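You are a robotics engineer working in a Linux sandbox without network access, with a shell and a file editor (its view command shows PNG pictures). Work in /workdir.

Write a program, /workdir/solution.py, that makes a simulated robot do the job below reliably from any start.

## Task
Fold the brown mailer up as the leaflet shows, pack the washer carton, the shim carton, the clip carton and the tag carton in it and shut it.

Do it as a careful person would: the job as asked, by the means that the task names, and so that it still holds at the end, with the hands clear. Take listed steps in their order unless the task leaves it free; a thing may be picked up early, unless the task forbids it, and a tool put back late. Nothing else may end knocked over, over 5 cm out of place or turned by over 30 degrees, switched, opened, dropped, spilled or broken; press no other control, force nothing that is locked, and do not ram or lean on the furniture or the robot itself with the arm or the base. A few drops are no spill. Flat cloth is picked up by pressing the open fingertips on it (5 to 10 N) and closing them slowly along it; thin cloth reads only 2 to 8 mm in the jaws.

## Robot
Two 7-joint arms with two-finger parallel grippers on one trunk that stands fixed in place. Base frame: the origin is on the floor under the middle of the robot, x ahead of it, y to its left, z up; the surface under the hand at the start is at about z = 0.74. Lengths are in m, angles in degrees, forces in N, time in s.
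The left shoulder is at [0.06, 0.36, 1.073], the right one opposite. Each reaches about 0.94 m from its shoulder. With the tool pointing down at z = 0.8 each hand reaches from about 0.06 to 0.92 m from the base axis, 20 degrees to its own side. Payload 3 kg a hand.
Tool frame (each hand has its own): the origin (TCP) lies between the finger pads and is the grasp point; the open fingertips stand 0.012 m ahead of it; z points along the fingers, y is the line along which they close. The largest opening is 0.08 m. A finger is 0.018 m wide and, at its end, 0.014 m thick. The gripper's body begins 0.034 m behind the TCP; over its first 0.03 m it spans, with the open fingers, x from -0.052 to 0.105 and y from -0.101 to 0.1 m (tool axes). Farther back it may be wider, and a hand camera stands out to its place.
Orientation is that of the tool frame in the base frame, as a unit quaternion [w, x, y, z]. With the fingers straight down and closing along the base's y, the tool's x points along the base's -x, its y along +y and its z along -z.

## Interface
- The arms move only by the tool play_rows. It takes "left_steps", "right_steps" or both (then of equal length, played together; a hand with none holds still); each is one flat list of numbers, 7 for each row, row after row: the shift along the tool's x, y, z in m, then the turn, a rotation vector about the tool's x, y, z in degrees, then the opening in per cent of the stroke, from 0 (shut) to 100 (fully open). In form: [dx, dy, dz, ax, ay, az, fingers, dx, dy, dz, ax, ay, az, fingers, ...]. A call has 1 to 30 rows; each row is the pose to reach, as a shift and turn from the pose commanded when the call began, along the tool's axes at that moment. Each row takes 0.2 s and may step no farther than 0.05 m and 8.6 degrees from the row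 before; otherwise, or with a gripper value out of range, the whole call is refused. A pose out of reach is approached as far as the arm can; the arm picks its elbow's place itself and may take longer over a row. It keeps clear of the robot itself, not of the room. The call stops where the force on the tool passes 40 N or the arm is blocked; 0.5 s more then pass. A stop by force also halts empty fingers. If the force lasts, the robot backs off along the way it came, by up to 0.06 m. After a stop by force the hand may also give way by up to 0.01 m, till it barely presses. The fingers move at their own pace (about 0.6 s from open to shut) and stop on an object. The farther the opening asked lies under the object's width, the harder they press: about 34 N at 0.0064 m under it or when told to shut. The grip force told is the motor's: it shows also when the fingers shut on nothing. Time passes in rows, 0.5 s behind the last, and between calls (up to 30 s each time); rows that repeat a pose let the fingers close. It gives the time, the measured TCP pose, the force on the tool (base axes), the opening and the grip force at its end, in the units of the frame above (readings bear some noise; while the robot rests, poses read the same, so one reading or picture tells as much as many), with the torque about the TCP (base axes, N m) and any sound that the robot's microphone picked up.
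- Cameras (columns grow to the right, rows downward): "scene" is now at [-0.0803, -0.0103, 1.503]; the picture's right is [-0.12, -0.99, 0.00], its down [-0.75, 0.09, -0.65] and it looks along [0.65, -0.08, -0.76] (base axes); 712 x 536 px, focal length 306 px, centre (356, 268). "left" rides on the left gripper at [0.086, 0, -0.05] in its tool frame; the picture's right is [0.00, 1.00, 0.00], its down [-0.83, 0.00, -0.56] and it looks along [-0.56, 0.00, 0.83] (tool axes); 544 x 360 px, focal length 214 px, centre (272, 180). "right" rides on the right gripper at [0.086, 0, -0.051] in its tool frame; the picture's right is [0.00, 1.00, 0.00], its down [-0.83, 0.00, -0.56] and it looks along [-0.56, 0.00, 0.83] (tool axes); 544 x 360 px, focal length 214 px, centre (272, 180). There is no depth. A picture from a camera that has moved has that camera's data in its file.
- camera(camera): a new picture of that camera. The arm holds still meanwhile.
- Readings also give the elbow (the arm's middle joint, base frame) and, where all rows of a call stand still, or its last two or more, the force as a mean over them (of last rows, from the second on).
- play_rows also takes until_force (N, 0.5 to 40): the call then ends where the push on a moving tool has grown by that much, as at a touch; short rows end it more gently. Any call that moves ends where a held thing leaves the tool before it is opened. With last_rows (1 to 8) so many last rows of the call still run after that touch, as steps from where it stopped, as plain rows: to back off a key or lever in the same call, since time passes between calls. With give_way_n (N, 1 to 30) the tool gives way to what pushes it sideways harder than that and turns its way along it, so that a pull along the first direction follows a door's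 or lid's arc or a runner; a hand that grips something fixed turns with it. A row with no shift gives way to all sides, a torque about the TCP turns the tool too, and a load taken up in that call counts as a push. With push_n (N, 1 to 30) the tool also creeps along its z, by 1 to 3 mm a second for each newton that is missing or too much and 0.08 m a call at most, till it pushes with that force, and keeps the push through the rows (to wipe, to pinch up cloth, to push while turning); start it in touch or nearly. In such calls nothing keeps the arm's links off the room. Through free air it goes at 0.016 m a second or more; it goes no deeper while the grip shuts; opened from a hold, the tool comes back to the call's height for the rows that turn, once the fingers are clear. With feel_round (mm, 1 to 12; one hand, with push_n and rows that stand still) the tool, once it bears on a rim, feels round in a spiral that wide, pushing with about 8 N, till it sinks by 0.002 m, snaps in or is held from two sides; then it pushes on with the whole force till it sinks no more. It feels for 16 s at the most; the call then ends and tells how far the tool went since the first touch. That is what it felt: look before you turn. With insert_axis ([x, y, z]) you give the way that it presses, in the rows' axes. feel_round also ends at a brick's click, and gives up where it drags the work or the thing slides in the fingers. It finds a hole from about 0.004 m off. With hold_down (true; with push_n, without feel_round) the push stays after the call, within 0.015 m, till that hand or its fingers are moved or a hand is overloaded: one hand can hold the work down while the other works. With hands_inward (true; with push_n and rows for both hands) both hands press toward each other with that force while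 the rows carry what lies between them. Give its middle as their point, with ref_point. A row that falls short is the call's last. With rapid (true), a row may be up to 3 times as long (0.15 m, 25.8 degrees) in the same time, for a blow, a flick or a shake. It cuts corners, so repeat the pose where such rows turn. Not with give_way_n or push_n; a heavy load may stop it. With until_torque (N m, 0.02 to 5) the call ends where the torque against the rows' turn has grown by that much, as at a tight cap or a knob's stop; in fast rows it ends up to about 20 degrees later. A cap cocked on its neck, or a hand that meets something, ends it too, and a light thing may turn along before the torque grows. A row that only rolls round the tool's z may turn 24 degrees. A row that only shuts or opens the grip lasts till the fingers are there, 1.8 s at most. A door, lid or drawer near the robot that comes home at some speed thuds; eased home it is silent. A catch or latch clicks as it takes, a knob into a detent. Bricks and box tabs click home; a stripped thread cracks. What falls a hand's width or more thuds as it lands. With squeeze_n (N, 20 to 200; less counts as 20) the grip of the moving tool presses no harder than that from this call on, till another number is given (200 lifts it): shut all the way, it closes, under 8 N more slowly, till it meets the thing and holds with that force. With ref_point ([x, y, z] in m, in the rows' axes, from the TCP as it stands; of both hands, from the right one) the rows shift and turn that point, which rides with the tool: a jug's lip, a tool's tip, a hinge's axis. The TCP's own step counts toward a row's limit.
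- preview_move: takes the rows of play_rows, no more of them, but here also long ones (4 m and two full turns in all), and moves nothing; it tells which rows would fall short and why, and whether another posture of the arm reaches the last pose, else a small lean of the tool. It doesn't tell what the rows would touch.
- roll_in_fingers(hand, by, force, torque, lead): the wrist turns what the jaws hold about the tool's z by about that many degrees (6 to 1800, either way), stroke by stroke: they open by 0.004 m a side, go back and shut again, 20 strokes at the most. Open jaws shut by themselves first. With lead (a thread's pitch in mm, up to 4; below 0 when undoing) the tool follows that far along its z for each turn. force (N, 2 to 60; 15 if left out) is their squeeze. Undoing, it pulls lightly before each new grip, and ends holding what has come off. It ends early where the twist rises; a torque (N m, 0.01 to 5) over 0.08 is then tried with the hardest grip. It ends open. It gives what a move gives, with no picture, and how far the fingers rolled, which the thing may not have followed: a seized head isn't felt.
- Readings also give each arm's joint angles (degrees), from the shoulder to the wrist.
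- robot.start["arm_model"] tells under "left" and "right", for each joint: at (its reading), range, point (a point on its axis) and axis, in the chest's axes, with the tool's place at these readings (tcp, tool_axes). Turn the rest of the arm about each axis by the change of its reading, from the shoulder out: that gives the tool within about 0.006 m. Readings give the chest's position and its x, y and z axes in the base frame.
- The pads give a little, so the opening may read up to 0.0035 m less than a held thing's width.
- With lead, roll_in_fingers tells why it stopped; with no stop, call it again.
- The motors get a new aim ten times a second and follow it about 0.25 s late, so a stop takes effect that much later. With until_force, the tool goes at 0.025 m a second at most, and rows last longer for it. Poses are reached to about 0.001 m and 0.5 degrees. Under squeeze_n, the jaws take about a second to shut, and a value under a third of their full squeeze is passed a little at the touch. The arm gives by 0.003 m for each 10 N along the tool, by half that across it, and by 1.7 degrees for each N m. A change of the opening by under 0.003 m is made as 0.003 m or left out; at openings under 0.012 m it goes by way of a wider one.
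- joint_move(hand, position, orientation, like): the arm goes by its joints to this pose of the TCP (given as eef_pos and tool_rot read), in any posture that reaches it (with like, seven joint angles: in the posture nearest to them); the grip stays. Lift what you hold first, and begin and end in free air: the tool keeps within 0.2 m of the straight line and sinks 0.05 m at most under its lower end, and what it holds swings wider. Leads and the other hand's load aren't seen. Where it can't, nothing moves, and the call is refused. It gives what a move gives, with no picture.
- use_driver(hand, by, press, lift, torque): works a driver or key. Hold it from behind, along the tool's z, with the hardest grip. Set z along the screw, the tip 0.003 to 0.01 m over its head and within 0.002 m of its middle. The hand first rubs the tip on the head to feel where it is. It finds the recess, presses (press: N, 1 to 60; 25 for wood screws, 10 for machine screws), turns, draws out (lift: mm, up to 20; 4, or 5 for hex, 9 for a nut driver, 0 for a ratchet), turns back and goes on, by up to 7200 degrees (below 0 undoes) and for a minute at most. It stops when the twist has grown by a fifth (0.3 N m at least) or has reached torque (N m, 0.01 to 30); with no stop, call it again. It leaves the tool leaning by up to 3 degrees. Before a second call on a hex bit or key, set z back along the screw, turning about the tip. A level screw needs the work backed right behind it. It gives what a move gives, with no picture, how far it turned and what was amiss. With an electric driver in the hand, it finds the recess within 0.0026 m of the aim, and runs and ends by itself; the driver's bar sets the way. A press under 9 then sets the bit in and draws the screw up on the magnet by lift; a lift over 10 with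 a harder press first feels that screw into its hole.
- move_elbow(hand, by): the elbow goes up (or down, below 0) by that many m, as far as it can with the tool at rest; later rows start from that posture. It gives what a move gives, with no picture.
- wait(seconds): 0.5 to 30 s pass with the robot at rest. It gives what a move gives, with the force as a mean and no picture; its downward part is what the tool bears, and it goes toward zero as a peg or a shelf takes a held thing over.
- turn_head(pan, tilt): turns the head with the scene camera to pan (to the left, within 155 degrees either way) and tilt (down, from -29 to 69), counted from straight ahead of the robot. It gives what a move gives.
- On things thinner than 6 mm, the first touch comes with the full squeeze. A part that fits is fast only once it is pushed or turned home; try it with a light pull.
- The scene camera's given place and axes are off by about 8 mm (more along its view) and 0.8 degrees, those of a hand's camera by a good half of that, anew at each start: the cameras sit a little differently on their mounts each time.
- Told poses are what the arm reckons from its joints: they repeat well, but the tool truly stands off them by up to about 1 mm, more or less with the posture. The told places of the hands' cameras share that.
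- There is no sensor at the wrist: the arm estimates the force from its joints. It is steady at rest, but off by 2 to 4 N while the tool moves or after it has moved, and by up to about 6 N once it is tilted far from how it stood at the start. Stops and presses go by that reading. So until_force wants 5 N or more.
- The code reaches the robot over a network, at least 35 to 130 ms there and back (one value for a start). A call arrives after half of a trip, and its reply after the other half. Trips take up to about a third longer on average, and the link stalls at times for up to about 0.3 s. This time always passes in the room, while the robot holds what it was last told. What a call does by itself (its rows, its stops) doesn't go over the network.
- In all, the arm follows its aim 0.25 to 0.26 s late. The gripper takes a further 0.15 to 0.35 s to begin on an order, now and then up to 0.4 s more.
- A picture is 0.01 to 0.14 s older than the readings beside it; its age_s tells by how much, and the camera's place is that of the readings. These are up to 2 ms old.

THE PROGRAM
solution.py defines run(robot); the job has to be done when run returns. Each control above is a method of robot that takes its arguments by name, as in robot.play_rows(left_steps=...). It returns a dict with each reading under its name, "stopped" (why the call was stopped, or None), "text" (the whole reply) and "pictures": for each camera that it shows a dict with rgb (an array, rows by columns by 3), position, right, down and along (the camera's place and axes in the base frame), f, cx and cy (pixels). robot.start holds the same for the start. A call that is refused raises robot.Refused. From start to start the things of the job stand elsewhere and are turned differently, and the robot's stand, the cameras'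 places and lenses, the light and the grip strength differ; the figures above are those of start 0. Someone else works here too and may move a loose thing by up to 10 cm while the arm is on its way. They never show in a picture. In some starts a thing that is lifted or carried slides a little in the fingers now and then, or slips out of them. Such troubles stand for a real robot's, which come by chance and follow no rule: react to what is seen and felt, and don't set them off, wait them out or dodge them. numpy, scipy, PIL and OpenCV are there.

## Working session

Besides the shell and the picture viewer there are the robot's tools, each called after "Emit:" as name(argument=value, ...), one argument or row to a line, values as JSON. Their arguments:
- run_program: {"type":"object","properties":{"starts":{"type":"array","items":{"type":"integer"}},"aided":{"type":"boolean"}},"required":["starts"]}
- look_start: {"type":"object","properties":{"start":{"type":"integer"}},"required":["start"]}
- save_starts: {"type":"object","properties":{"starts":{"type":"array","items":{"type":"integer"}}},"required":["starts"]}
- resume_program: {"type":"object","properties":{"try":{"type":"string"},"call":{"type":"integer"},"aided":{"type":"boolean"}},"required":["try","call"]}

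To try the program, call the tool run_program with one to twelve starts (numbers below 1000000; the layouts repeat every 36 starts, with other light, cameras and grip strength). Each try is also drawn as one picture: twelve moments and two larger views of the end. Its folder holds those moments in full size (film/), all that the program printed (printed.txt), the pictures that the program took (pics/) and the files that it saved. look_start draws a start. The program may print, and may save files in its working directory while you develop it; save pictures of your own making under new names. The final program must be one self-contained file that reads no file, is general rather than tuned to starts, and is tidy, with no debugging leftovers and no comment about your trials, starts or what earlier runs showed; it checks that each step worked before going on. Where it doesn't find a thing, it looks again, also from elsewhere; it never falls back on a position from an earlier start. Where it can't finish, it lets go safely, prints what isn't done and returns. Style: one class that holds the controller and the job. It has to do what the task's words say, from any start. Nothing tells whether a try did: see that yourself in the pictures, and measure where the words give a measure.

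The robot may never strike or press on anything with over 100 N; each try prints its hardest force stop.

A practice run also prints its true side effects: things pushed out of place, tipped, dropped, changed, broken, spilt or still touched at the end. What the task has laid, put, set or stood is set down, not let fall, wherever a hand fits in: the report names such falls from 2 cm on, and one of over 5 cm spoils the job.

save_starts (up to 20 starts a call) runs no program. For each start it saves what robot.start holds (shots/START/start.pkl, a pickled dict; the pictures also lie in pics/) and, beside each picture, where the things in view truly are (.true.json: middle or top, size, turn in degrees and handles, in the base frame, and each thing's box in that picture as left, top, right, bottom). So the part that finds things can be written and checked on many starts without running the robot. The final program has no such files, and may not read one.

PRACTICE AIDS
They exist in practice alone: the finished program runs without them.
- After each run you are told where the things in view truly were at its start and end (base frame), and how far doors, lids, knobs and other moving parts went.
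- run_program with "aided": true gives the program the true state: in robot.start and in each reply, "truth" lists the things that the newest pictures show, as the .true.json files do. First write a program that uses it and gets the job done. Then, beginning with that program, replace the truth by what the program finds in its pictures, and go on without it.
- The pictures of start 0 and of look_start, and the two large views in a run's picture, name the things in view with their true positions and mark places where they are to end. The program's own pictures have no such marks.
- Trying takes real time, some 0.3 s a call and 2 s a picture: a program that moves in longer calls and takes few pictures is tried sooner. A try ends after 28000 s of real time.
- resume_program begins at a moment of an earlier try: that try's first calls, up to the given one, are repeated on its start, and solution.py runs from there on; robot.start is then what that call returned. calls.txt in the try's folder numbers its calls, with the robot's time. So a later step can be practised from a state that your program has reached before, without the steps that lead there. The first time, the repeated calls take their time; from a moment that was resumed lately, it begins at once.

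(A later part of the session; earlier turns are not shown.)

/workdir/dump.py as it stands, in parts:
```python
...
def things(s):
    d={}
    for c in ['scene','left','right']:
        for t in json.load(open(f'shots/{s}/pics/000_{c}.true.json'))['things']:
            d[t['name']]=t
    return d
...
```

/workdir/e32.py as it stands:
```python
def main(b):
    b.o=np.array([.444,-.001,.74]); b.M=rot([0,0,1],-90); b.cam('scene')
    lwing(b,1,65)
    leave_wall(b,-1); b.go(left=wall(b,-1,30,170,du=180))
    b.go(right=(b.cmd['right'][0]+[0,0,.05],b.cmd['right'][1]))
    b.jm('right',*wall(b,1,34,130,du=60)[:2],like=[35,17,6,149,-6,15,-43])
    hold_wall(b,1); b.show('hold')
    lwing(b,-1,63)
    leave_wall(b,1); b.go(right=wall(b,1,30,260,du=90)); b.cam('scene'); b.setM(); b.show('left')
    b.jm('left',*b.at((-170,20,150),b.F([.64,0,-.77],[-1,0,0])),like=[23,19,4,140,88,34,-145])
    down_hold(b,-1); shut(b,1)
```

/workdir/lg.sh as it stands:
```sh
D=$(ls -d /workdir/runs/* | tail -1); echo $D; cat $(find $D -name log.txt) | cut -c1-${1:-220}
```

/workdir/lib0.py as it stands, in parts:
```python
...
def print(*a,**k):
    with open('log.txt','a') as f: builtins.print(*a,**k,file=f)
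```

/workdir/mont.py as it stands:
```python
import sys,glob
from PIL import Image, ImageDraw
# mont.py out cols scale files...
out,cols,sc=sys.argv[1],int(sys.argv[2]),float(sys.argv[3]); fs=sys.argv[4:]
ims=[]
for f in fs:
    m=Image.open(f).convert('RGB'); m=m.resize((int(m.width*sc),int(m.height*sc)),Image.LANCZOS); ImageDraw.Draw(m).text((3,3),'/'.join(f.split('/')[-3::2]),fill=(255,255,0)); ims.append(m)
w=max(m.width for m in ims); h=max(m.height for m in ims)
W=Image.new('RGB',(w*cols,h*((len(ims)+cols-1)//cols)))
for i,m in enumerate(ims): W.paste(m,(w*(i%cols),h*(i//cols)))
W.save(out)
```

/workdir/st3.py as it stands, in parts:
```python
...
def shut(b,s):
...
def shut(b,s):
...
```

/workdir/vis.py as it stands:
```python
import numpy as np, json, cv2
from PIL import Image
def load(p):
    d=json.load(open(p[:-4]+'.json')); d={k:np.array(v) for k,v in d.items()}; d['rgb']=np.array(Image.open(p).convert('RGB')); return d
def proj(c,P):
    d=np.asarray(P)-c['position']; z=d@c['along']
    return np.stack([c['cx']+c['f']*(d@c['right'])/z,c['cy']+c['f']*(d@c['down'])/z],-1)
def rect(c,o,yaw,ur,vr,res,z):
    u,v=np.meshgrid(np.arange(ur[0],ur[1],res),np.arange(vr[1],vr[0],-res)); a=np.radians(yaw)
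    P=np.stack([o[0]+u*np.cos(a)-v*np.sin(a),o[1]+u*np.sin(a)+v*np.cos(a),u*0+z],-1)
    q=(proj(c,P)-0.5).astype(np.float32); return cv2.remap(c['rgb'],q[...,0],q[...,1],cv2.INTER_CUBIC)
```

```bash
cd /workdir; sh lg.sh | sed 's/rwt=84 //;s/lwt=88 //;s/low=90 //;s/liw=92 //;s/l:\[[^]]*\]//' | tail -n +11; tail -1 runs/$(ls runs | tail -1)/calls.txt
```

```text
sq   F[5.8, -1.2, 2.4] | m [0.0, 0.0, 2.0] -90.0 0 lfe=90 liw=91 fw=90 rlw=98 bw=90 llw=168 tf=64 l=-27 riw=96 row=90
out   F[8.0, -1.2, 1.8] | m [0.0, 0.0, 2.0] -90.0 0 liw=91 fw=90 rlw=98 bw=90 llw=98 tf=64 l=-26 riw=96 row=90
left   F[4.9, -0.4, 1.9] r:[184.5, -30.0, 260.3] F[-0.8, 1.1, 0.7] | m [0.0, 0.0, 1.0] -90.0 0 liw=91 rlw=98 bw=90 llw=98 tf=64 l=-26 row=90
down   F[2.8, 0.2, 0.8] | m [0.0, 0.0, 1.0] -90.0 0 liw=91 fw=90 rlw=98 bw=90 llw=98 tf=64 l=-26 row=90
down   F[3.0, -1.5, 6.0] | m [0.0, 0.0, 1.0] -90.0 0 liw=91 fw=90 rlw=98 bw=90 llw=98 tf=64 l=-26 riw=96 row=90
down   F[2.8, -2.7, 11.6] | m [0.0, 0.0, 1.0] -90.0 0 liw=91 fw=90 rlw=98 bw=90 llw=98 tf=64 l=-26 riw=96 row=90
down   F[2.3, -3.5, 14.9] | m [0.0, 0.0, 1.0] -90.0 0 liw=91 fw=90 rlw=98 bw=90 llw=98 tf=64 l=-26 riw=96 row=90
[17.7, 58.7, 25.0, 42.7, 2.2, 114.3, -52.1]
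on   F[2.2, -1.2, 13.1] r:[-19.6, 93.0, 169.5] F[-0.4, 2.2, 4.5] | m [0.0, 0.0, 1.0] -90.0 0 liw=91 fw=90 rlw=98 bw=90 llw=98 tf=91 l=-24 row=90
135   F[2.4, -0.8, 12.5] r:[-19.4, -25.0, 127.0] F[-1.1, -0.8, 4.4] | m [0.0, 0.0, 1.0] -90.0 0 liw=91 fw=90 rlw=98 bw=91 llw=98 tf=95 l=43 row=90
(141, 108, 106)   F[2.1, -0.7, 12.4] r:[-19.5, -26.3, 114.7] F[0.9, -0.1, 4.3] | m [0.0, 0.0, 1.0] -90.0 0 liw=91 fw=90 rlw=98 bw=91 llw=98 tf=104 l=50 row=90
(146, 110, 114)   F[0.9, 1.2, 14.0] r:[-19.2, -26.1, 105.0] F[-0.8, -3.0, 4.1] | m [0.0, 2.0, 1.0] -90.0 0 fw=90 rlw=98 bw=90 llw=98 tf=108 l=56 row=90
(151, 110, 114)   F[1.2, 1.7, 12.7] r:[-19.3, -28.5, 98.6] F[-0.2, -2.6, 7.7] | m [0.0, 2.0, 1.0] -90.0 0 fw=90 rlw=98 bw=90 llw=98 tf=106 l=61 row=90
(156, 110, 113)   F[1.0, 1.5, 13.2] r:[-19.5, -30.8, 92.3] F[0.9, -2.6, 5.4] | m [0.0, 2.0, 1.0] -90.0 0 fw=90 rlw=98 bw=90 llw=98 tf=105 l=66 row=90
(161, 110, 108)   F[1.2, 1.7, 12.8] r:[-19.6, -33.7, 85.8] F[0.9, -1.4, 4.4] | m [0.0, 2.0, 1.0] -90.0 0 lfe=90 fw=90 rlw=98 bw=90 llw=98 tf=102 l=70 row=90
[39.3, 17.6, 6.2, 137.6, -57.3, 19.0, 8.6]
(165, 100, 76)   F[1.2, 1.6, 12.4] r:[-20.0, -34.0, 83.3] F[-0.7, -0.3, 4.3] | m [0.0, 2.0, 1.0] -90.0 0 lfe=90 fw=90 rlw=98 bw=90 llw=98 tf=101 l=74 row=90
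(170, 90, 76)   F[0.7, 1.3, 13.3] r:[-19.7, -35.7, 80.3] F[-0.3, 0.5, 2.0] | m [0.0, 2.0, 1.0] -90.0 0 fw=90 rlw=98 bw=91 llw=98 tf=99 l=78 row=90
(175, 90, 74)   F[0.9, 1.5, 13.8] r:[-19.5, -35.1, 73.8] F[-1.3, -2.8, 4.2] | m [0.0, 2.0, 1.0] -90.0 0 fw=90 rlw=98 bw=90 llw=98 tf=95 l=84 row=90
(178, 90, 72)   F[0.8, 1.7, 12.8] r:[-19.0, -33.1, 69.1] F[-1.3, -0.1, 1.1] | m [0.0, 2.0, 1.0] -90.0 0 fw=90 rlw=98 bw=89 llw=98 tf=91 l=88 row=90
(180, 90, 70)   F[0.8, 1.5, 12.8] r:[-19.3, -32.3, 66.8] F[-1.5, -2.6, 1.1] | m [0.0, 2.0, 1.0] -89.0 0 fw=90 rlw=98 bw=89 llw=98 tf=89 l=90 row=90
(182, 90, 70)   F[0.7, 1.7, 12.7] r:[-19.4, -31.6, 65.2] F[-0.0, -2.1, 4.3] | m [0.0, 3.0, 1.0] -89.0 0 fw=90 rlw=98 bw=89 llw=98 tf=88 l=92 row=90
(184, 90, 70)   F[0.4, 1.7, 12.6] r:[-19.6, -31.0, 64.1] F[1.0, -1.4, 5.3] | m [1.0, 3.0, 1.0] -89.0 0 fw=90 rlw=98 bw=90 llw=98 tf=88 l=92 row=90
held   F[0.6, 2.0, 11.9] r:[-19.6, -30.9, 64.1] F[1.0, -1.6, 5.5] | m [1.0, 3.0, 1.0] -89.0 0 fw=90 rlw=98 bw=90 llw=98 tf=88 l=92 row=90
off   F[0.6, 1.5, 12.1] r:[-19.6, -29.9, 161.1] F[-0.3, 0.2, -0.2] | m [1.0, 3.0, 1.0] -89.0 0 fw=90 rlw=98 bw=90 llw=98 tf=88 l=92 row=90
later   F[0.8, 1.9, 11.3] r:[-19.6, -29.9, 161.0] F[-0.3, 0.3, -0.1] | m [1.0, 3.0, 1.0] -89.0 0 fw=90 rlw=98 bw=90 llw=98 tf=88 l=91 row=90
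later   F[0.6, 1.9, 11.5] r:[-19.6, -29.9, 161.0] F[-0.3, 0.2, 0.0] | m [1.0, 3.0, 1.0] -89.0 0 fw=90 rlw=97 bw=90 llw=98 tf=88 l=91 row=90
later   F[0.8, 2.1, 11.2] r:[-19.6, -29.9, 161.0] F[0.0, 0.4, 0.0] | m [1.0, 3.0, 1.0] -89.0 0 fw=90 rlw=97 bw=90 llw=98 tf=88 l=91 row=90
267 481.3 s camera
```

```bash
cd /workdir
cat dump.py lay.py; ls shots/0 shots/0/pics 2>/dev/null | head -20; ls pics | head -5; ls pics | wc -l
```

```text
import json,pickle,glob
import numpy as np
def things(s):
    d={}
    for c in ['scene','left','right']:
        for t in json.load(open(f'shots/{s}/pics/000_{c}.true.json'))['things']:
            d[t['name']]=t
    return d
if __name__=='__main__':
  for s in range(36):
    d=things(s); m=d.get('brown mailer')
    st=pickle.load(open(f'shots/{s}/start.pkl','rb'))
    print(s,m['centre'],m['size'],m['yaw'],d.get('brown mailer inside',{}).get('size'),st['chest position'],len(d))
    print('    ',[(k.split()[0],v['centre'][:2],v['yaw']) for k,v in d.items() if 'carton' in k],set(tuple(v['size']) for k,v in d.items() if 'carton' in k),[(k,v['centre'][:2]) for k,v in d.items() if 'carton' not in k and 'mailer' not in k])
import numpy as np, cv2
from dump import things
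H=[(0,-122),(95,-122),(124,-118),(149,-104),(149,-66),(145,-62),(161,-60),(230,-53),(230,53),(161,60),(145,62),(149,66),(149,104),(124,118),(87,122),(110,137),(125,153),(139,172),(139,209),(87,227),(82,237),(82,275),(62,291),(0,291)]
O=np.array(H+[(-u,v) for u,v in H[::-1]])/1000
S=260
def px(p): p=np.asarray(p); return np.int32(np.stack([(0.6-p[...,1])*S,(1.0-p[...,0])*S],-1))
def place(o,c,yaw):
    a=np.radians(yaw); return o@np.array([[np.cos(a),np.sin(a)],[-np.sin(a),np.cos(a)]])+c[:2]
tiles=[]
for s in range(36):
    im=np.full((int(.8*S),int(1.2*S),3),255,np.uint8); d=things(s); m=d['brown mailer']
    e=d['knurled nut']['centre'][0]-.138 if 'knurled nut' in d else .4
    cv2.line(im,tuple(map(int,px([e,.6]))),tuple(map(int,px([e,-.6]))),(255,100,0),1)
    cv2.fillPoly(im,[px(place(O,np.array(m['centre']),m['yaw']))],(110,160,200))
    cv2.polylines(im,[px(place(O,np.array([e+.03,0.02]),-90))],True,(0,0,0),1)
    for k,v in d.items():
        if 'mailer' in k or 'size' not in v: continue
        c=v.get('centre',v.get('top')); a,b=v['size'][0]/2,v['size'][1]/2
        cv2.fillPoly(im,[px(place(np.array([[a,b],[a,-b],[-a,-b],[-a,b]]),np.array(c),v['yaw']))],(0,0,220) if 'carton' in k else (90,90,90))
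    cv2.putText(im,str(s),(3,14),0,.5,(0,0,0)); cv2.rectangle(im,(0,0),(im.shape[1]-1,im.shape[0]-1),(180,180,180))
    tiles.append(im)
cv2.imwrite('m1.png',np.vstack([np.hstack(tiles[i*6:i*6+6]) for i in range(6)]))
shots/0:
pics
start.pkl

shots/0/pics:
000_left.json
000_left.png
000_left.true.json
000_right.json
000_right.png
000_right.true.json
000_scene.json
000_scene.png
000_scene.true.json
0
```

```bash
cd /workdir; python3 lay.py; cp m1.png lay.png; python3 mont.py m2.png 3 0.85 shots/{1,4,7,13,20,29}/pics/000_scene.png
```

```text
(no output)
```

View /workdir/lay.png

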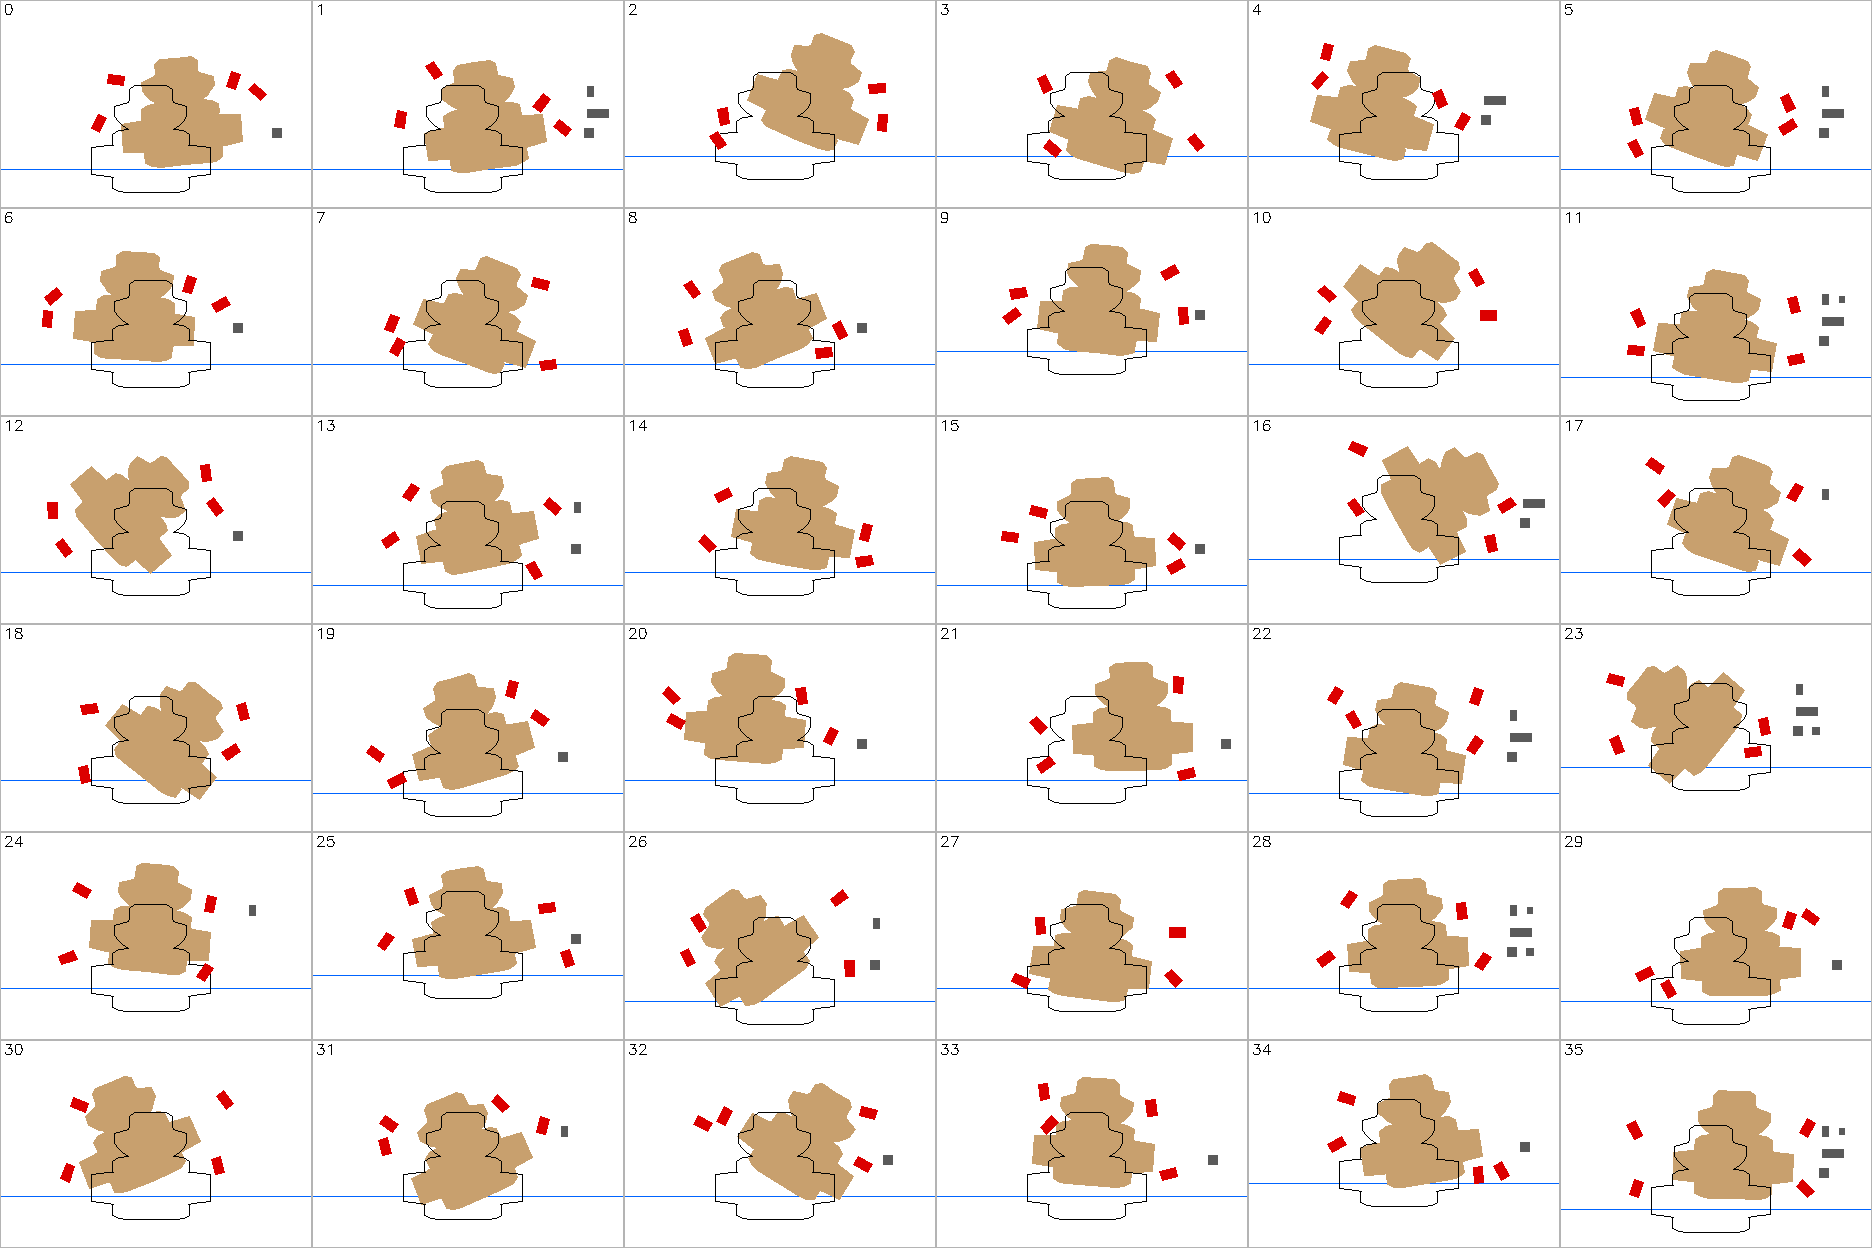

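View /workdir/m2.png

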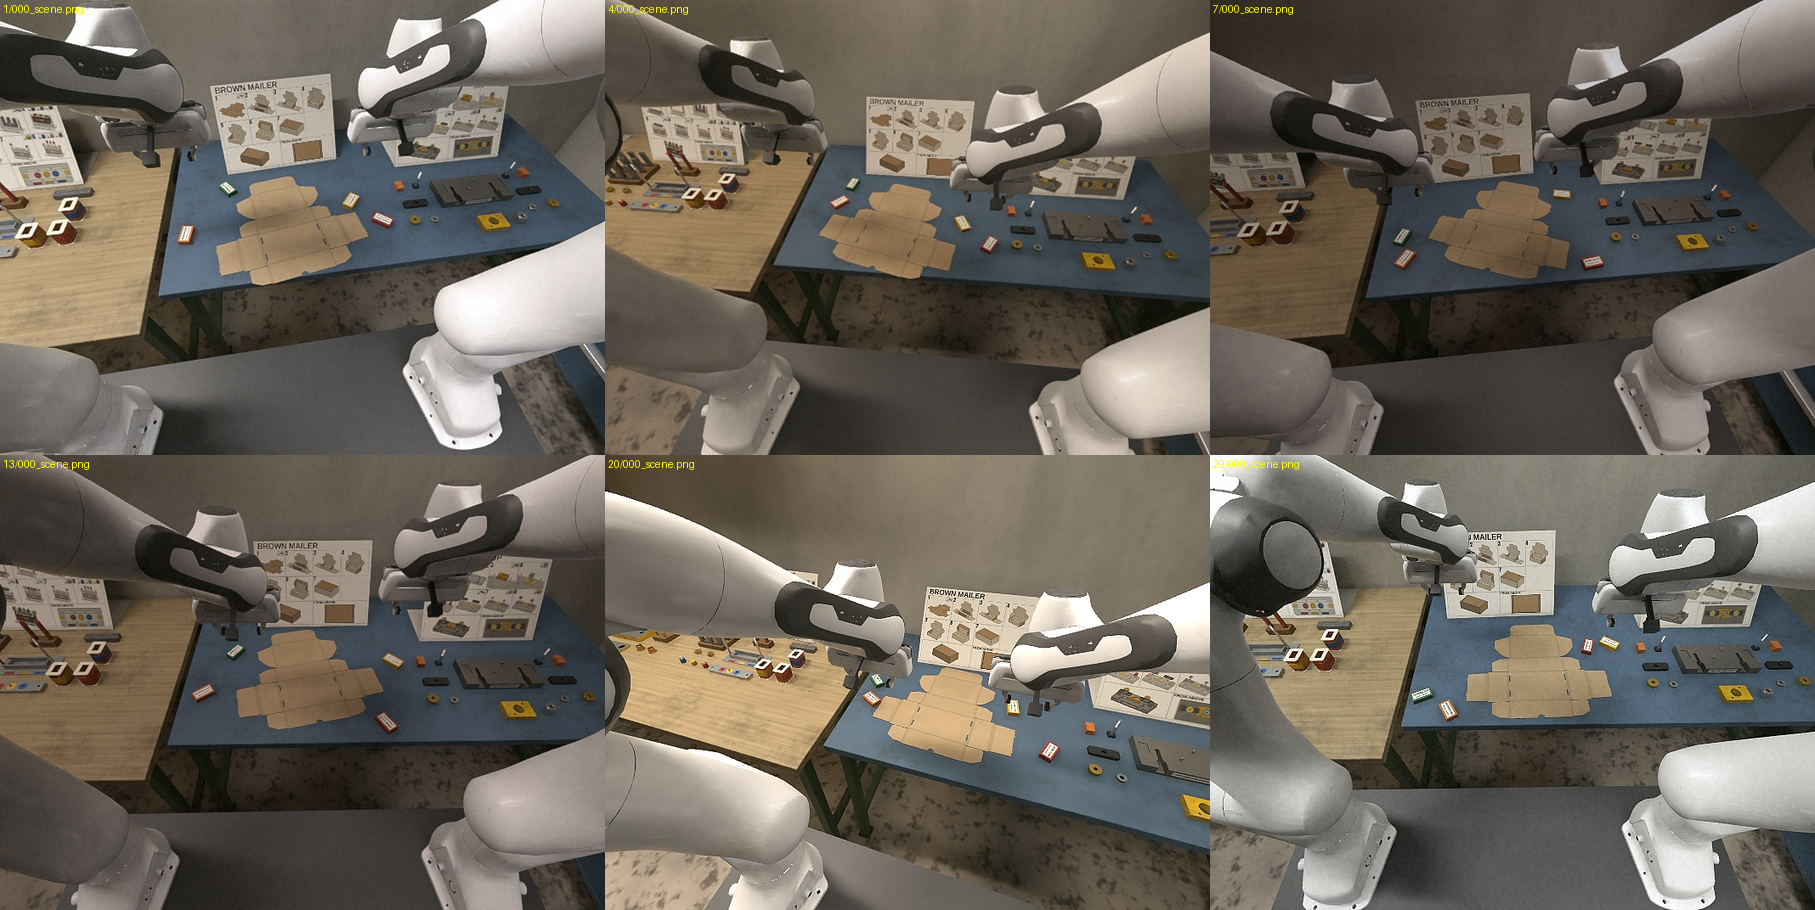

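```bash
cd /workdir; for r in 036 040 049; do echo $r $(ls runs/${r}_start0/pics | grep -E 'left.png|right.png' | tr '\n' ' '); done; cat runs/049_start0/pics/$(ls runs/049_start0/pics | grep right.json | head -1); ls runs/049_start0/pics | head -4; head -c 1500 shots/0/pics/000_left.true.json
```

```text
036 101_right.png 118_right.png 128_right.png
040 191_left.png 200_left.png 218_left.png
049 253_right.png 271_left.png 285_right.png 288_right.png 290_right.png 292_right.png 294_right.png 296_right.png 298_right.png 300_right.png 302_right.png 304_right.png 306_right.png 308_right.png 310_right.png 312_right.png
{"position": [0.5624, -0.2491, 0.951], "right": [0.9055, 0.0048, -0.4242], "down": [-0.301, -0.6975, -0.6503], "along": [-0.299, 0.7166, -0.6301], "f": 214.1, "cx": 272.0, "cy": 180.0, "age_s": 0.04}242_scene.json
242_scene.png
243_scene.json
243_scene.png
{"time_s": 0.0, "things": [{"name": "brown mailer", "centre": [0.487, -0.1, 0.741], "size": [0.196, 0.118, 0.003], "yaw": -85.0, "tilt": 0, "foot_top_z": [0.74, 0.743], "box": [0, 0, 142, 49]}, {"name": "washer carton", "centre": [0.525, 0.219, 0.749], "size": [0.062, 0.036, 0.018], "yaw": -28.0, "tilt": 0, "foot_top_z": [0.74, 0.758], "box": [297, 0, 356, 55]}, {"name": "brown mailer inside", "top": [0.491, -0.099, 0.743], "size": [0.152, 0.091], "yaw": -85.0}, {"name": "shim carton", "centre": [0.692, 0.153, 0.749], "size": [0.062, 0.036, 0.018], "yaw": -98.0, "tilt": 0, "foot_top_z": [0.74, 0.758], "box": [247, 137, 290, 167]}, {"name": "clip carton", "centre": [0.646, -0.391, 0.749], "size": [0.062, 0.036, 0.018], "yaw": -133.0, "tilt": 0, "foot_top_z": [0.74, 0.758]}, {"name": "tag carton", "centre": [0.691, -0.298, 0.749], "size": [0.062, 0.036, 0.018], "yaw": -19.0, "tilt": 0, "foot_top_z": [0.74, 0.758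], "box": [0, 148, 8, 171]}, {"name": "brown mailer right inner wall", "centre": [0.505, -0.298, 0.741], "handles": [[0.507, -0.321, 0.741]], "moves": "turns", "axis": [-1.0, -0.09, 0.0], "pivot": [0.502, -0.267, 0.741], "now": 0.0, "shut_open": [90.0, 0.0]}, {"name": "brown mailer right wall top", "centre": [0.502, -0.264, 0.741], "moves": "turns", "axis": [-1.0, -0.09, 0.0], "pivot": [0.501, -0.26, 0.741], "now": 0.0, "shut_open": [90.0, 0.0]}, {"name": "brown mailer right outer wall", "centre": [0.499, -0.229, 0.741], "moves": "turns", "axis": [-1.0, -0.09, 0.0], "piv
```

```bash
cd /workdir; python3 mont.py m2.png 3 1 runs/036_start0/pics/{101,118,128}_right.png runs/040_start0/pics/{191,200,218}_left.png runs/049_start0/pics/{253_right,271_left,285_right}.png
```

```text
(no output)
```

View /workdir/m2.png

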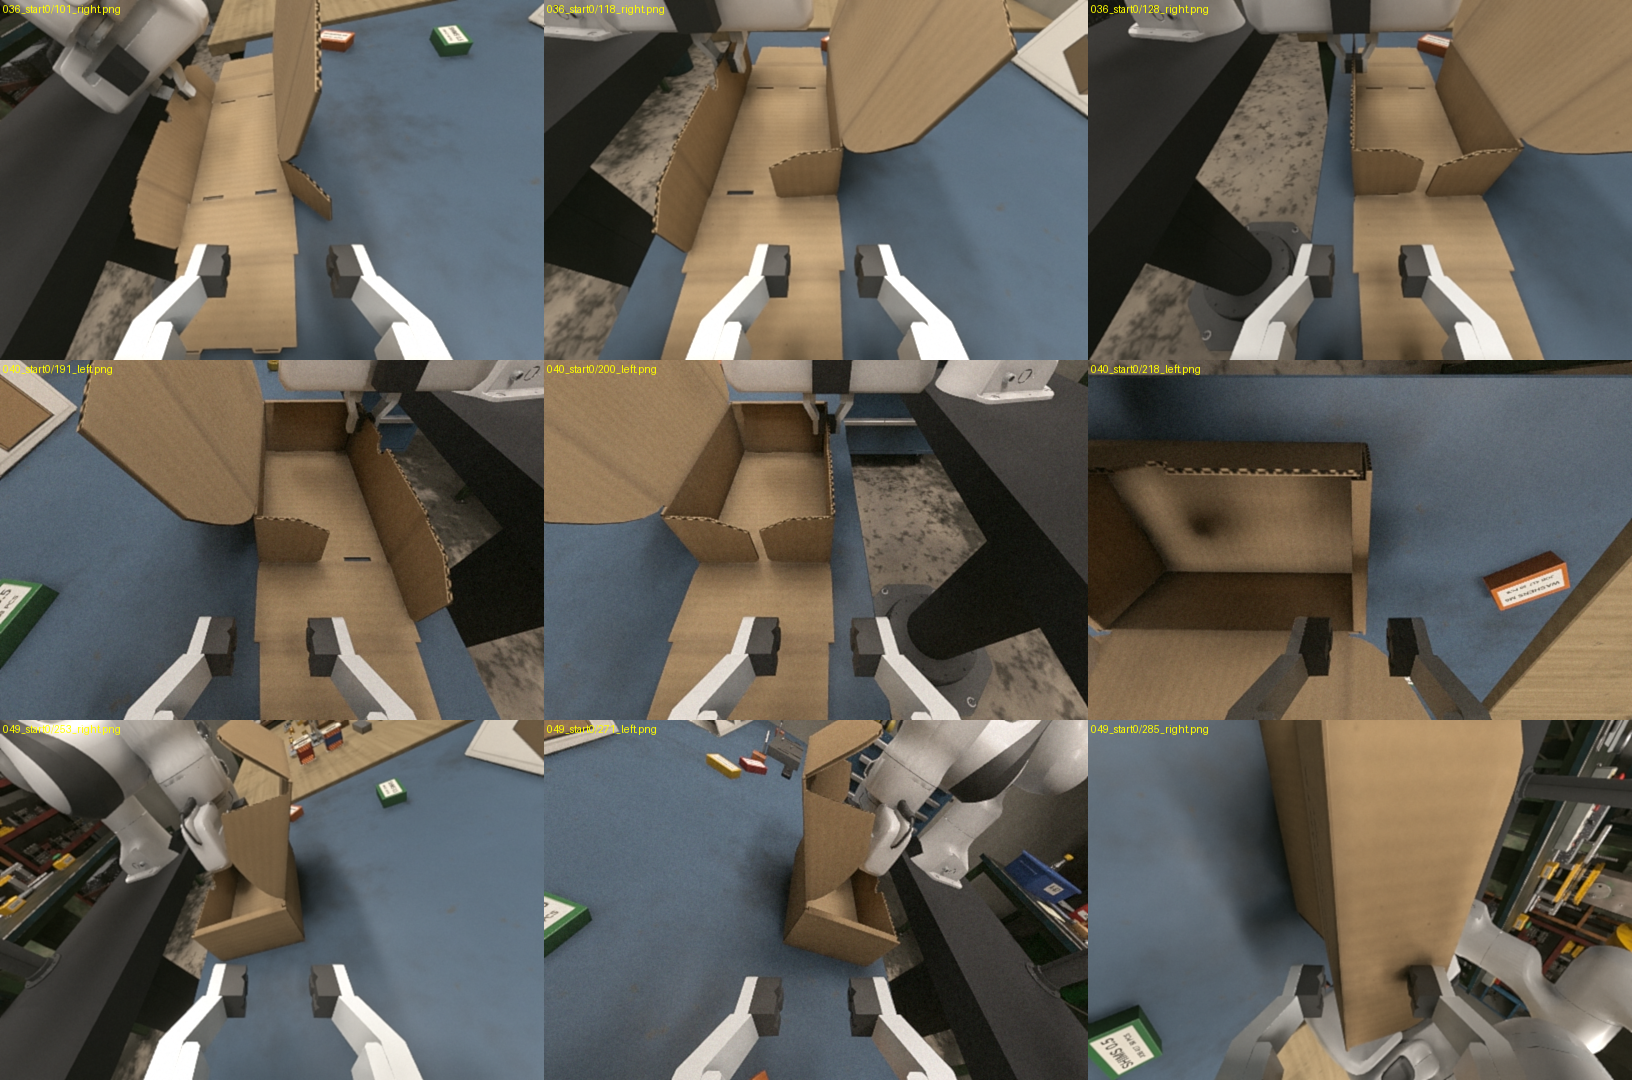

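```bash
cd /workdir; cat > t6.py <<'E'
from dump import things
import numpy as np, cv2, glob, json
from vis import *
rel={}
for s in range(36):
    d=things(s)
    if 'knurled nut' in d:
        n=np.array(d['knurled nut']['centre']); print(s,n[:2],end='; ')
        for k,v in d.items():
            if 'mailer' not in k and 'carton' not in k: rel.setdefault(k,set()).add((tuple(np.round(np.array(v.get('centre',v.get('top')))-[*n[:2],.74],2)),tuple(v.get('size',()))))
print()
for k,v in rel.items(): print(k,[tuple(map(float,a[0]))+a[1] for a in list(v)[:2]])
T=[]
for s in (0,1,8,20,21,29):
    c=load(f'shots/{s}/pics/000_scene.png'); im=rect(c,(0,0),-90,(-.8,.7),(.2,1.1),.0025,.74).copy()
    for y in np.arange(-.6,.81,.1): cv2.line(im,(int((.8-y)/.0025),0),(int((.8-y)/.0025),359),(255,255,0) if abs(y)<.01 else (90,90,90),1)
    for x in np.arange(.3,1.01,.1): cv2.line(im,(0,int((1.1-x)/.0025)),(599,int((1.1-x)/.0025)),(90,90,90),1)
    T.append(im)
cv2.imwrite('m1.png',np.vstack([np.hstack(T[:3]),np.hstack(T[3:])])[...,::-1])
E
python3 t6.py
```

```text
0 [ 0.488 -0.465]; 1 [ 0.488 -0.465]; 4 [ 0.538 -0.315]; 5 [ 0.488 -0.415]; 6 [ 0.538 -0.315]; 8 [ 0.538 -0.315]; 9 [ 0.588 -0.415]; 11 [ 0.488 -0.415]; 12 [ 0.538 -0.315]; 13 [ 0.488 -0.415]; 15 [ 0.488 -0.415]; 16 [ 0.588 -0.465]; 19 [ 0.488 -0.365]; 20 [ 0.538 -0.315]; 21 [ 0.538 -0.515]; 22 [ 0.488 -0.415]; 23 [ 0.588 -0.315]; 25 [ 0.588 -0.415]; 26 [ 0.488 -0.365]; 28 [ 0.538 -0.415]; 29 [ 0.488 -0.465]; 32 [ 0.538 -0.415]; 33 [ 0.538 -0.465]; 34 [ 0.588 -0.465]; 35 [ 0.488 -0.415]; 
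knurled nut [(0.0, 0.0, 0.01, 0.034, 0.034, 0.018)]
clamp strap [(0.08, -0.03, 0.01, 0.084, 0.03, 0.012), (0.07, -0.04, 0.01, 0.084, 0.03, 0.012)]
heel block [(0.16, -0.0, 0.01, 0.024, 0.036, 0.021), (0.16, -0.01, 0.01, 0.024, 0.036, 0.021)]
tee bolt [(0.16, -0.07, 0.04, 0.022, 0.022, 0.072)]
thick washer [(0.0, -0.07, 0.0, 0.026, 0.026, 0.008)]
```

View /workdir/m1.png

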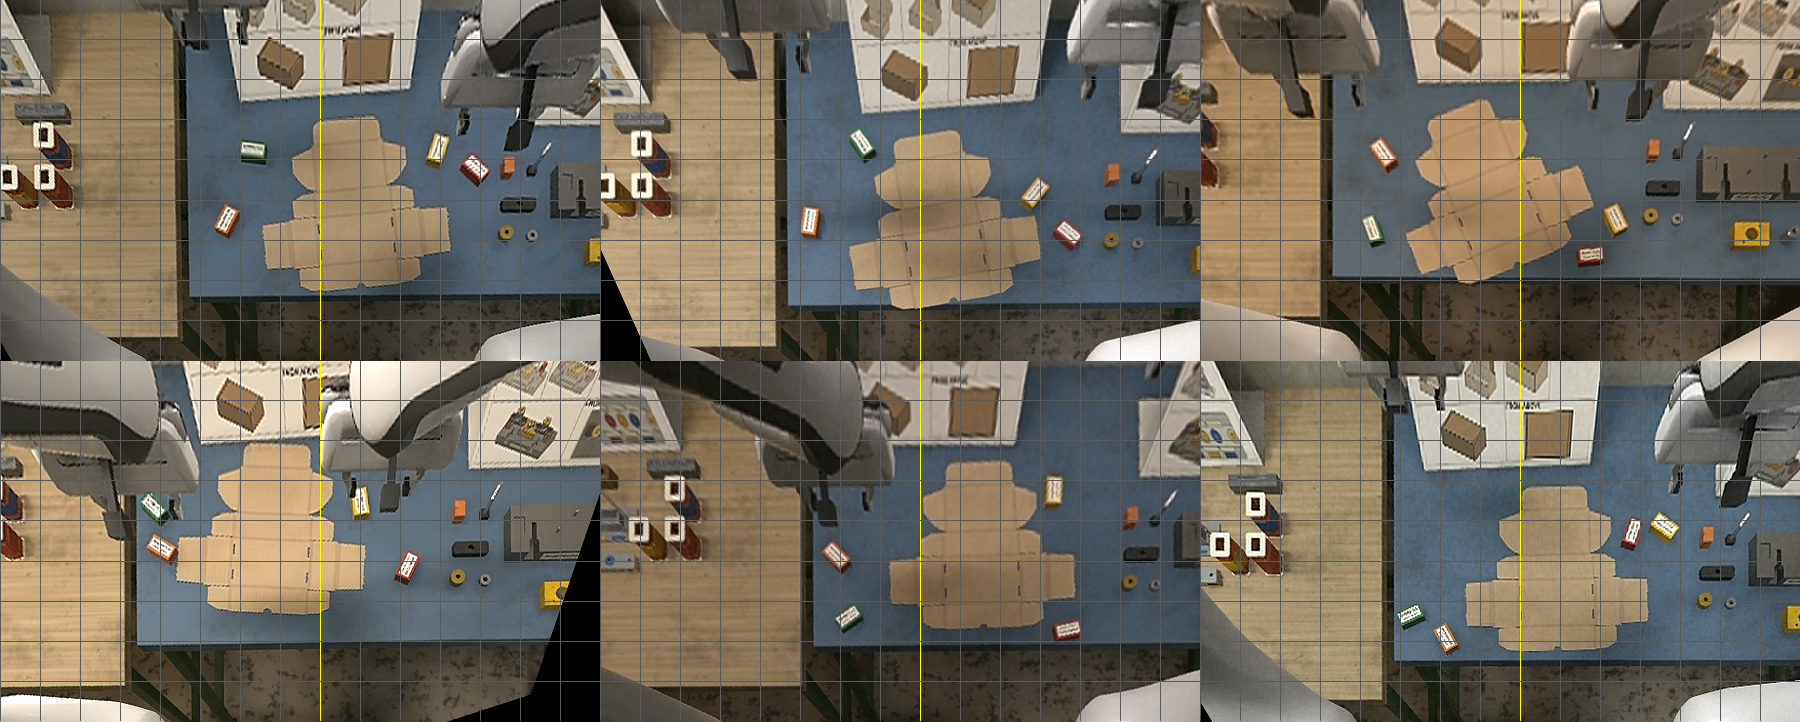

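```bash
cd /workdir
cat > t7.py <<'E'
from dump import things
import numpy as np, cv2
from vis import *
from scipy.spatial.transform import Rotation as Rot
S={}
for s in range(36):
    d=things(s); m=d['brown mailer']
    for cam in ('scene','left','right'):
        c=load(f'shots/{s}/pics/000_{cam}.png'); im=cv2.GaussianBlur(c['rgb'].astype(np.float32),(0,0),.7)+4
        def at(t,pts,z):
            a=np.radians(t['yaw']); P=np.array([[t['centre'][0]+u*np.cos(a)-v*np.sin(a),t['centre'][1]+u*np.sin(a)+v*np.cos(a),z] for u,v in pts])
            q=proj(c,P).astype(int); ok=(q>=0).all(1)&(q[:,0]<im.shape[1])&(q[:,1]<im.shape[0]); return im[q[ok,1],q[ok,0]]
        for k,px in (('card',at(m,[(u,v) for u in np.arange(-.07,.071,.02) for v in np.arange(-.04,.2,.02)],.743)),('table',at(m,[(a*u,v) for a in (1,-1) for u in (.18,.2) for v in (.09,.11,.13,.2,.22)],.74))):
            if len(px)>8: x=np.median(px,0); S.setdefault((k,cam),[]).append([np.log(x[0]/x[2]),np.log(x[1]**2/x[0]/x[2]),x.mean()])
        for k,t in d.items():
            if 'carton' in k and cam!='scene':
                px=at(t,[(u,v) for u in np.arange(-.035,.036,.002) for v in np.arange(-.022,.023,.002)],.755)
                if len(px)>800:
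                    L=np.log(px); sat=L.max(1)-L.min(1); ok=(L[:,2]<L.max(1)-.2)
                    if ok.sum()>50:
                        x=np.median(px[ok][np.argsort(-sat[ok])[:120]],0); S.setdefault((k,'h'),[]).append([np.log(x[0]/x[2]),np.log(x[1]**2/x[0]/x[2]),x.mean()])
np.set_printoptions(precision=2,suppress=True)
for k,v in sorted(S.items()): v=np.array(v); print(k,len(v),'R/B',np.percentile(v[:,0],[0,10,50,90,100]),'G',np.percentile(v[:,1],[0,10,50,90,100]),'I',np.percentile(v[:,2],[0,50,100]).round())
E
python3 t7.py; python3 -c "
import json
for s in (0,1,2,3,20):
  print([ (c,json.load(open(f'/workdir/shots/{s}/pics/000_{c}.json'))['f']) for c in ('scene','left','right')])"; cat mont.py | head -20
```

```text
('card', 'left') 35 R/B [0.25 0.39 0.47 0.53 0.55] G [0.02 0.08 0.12 0.15 0.19] I [109. 132. 156.]
('card', 'right') 36 R/B [0.33 0.38 0.45 0.55 0.63] G [0.05 0.07 0.1  0.14 0.19] I [ 97. 130. 154.]
('card', 'scene') 36 R/B [0.31 0.35 0.45 0.54 0.62] G [0.04 0.06 0.11 0.13 0.17] I [ 96. 129. 181.]
('clip carton', 'h') 28 R/B [0.29 0.48 0.74 0.98 1.26] G [-0.76 -0.72 -0.54 -0.32 -0.29] I [ 46.  87. 160.]
('shim carton', 'h') 42 R/B [-0.28 -0.1   0.    0.11  0.54] G [0.2  0.6  0.76 0.89 1.03] I [ 39.  72. 121.]
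('table', 'left') 35 R/B [-0.52 -0.35 -0.27 -0.18 -0.07] G [-0.04  0.    0.05  0.08  0.14] I [ 74.  96. 123.]
('table', 'right') 36 R/B [-0.43 -0.37 -0.27 -0.18 -0.11] G [-0.03  0.01  0.03  0.07  0.11] I [ 68.  97. 110.]
('table', 'scene') 36 R/B [-0.44 -0.4  -0.28 -0.2  -0.12] G [-0.11 -0.    0.03  0.06  0.11] I [ 65.  93. 124.]
('tag carton', 'h') 41 R/B [0.66 0.73 1.14 1.42 1.72] G [0.32 0.43 0.71 0.91 1.16] I [ 61. 109. 167.]
('washer carton', 'h') 31 R/B [0.6  0.76 0.96 1.2  1.3 ] G [-0.14 -0.07 -0.02  0.06  0.13] I [ 53.  99. 155.]
[('scene', 306.3), ('left', 214.1), ('right', 214.1)]
[('scene', 349.8), ('left', 214.1), ('right', 214.1)]
[('scene', 320.6), ('left', 214.1), ('right', 214.1)]
[('scene', 353.1), ('left', 214.1), ('right', 214.1)]
[('scene', 354.5), ('left', 214.1), ('right', 214.1)]
import sys,glob
from PIL import Image, ImageDraw
# mont.py out cols scale files...
out,cols,sc=sys.argv[1],int(sys.argv[2]),float(sys.argv[3]); fs=sys.argv[4:]
ims=[]
for f in fs:
    m=Image.open(f).convert('RGB'); m=m.resize((int(m.width*sc),int(m.height*sc)),Image.LANCZOS); ImageDraw.Draw(m).text((3,3),'/'.join(f.split('/')[-3::2]),fill=(255,255,0)); ims.append(m)
w=max(m.width for m in ims); h=max(m.height for m in ims)
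W=Image.new('RGB',(w*cols,h*((len(ims)+cols-1)//cols)))
for i,m in enumerate(ims): W.paste(m,(w*(i%cols),h*(i//cols)))
W.save(out)
```

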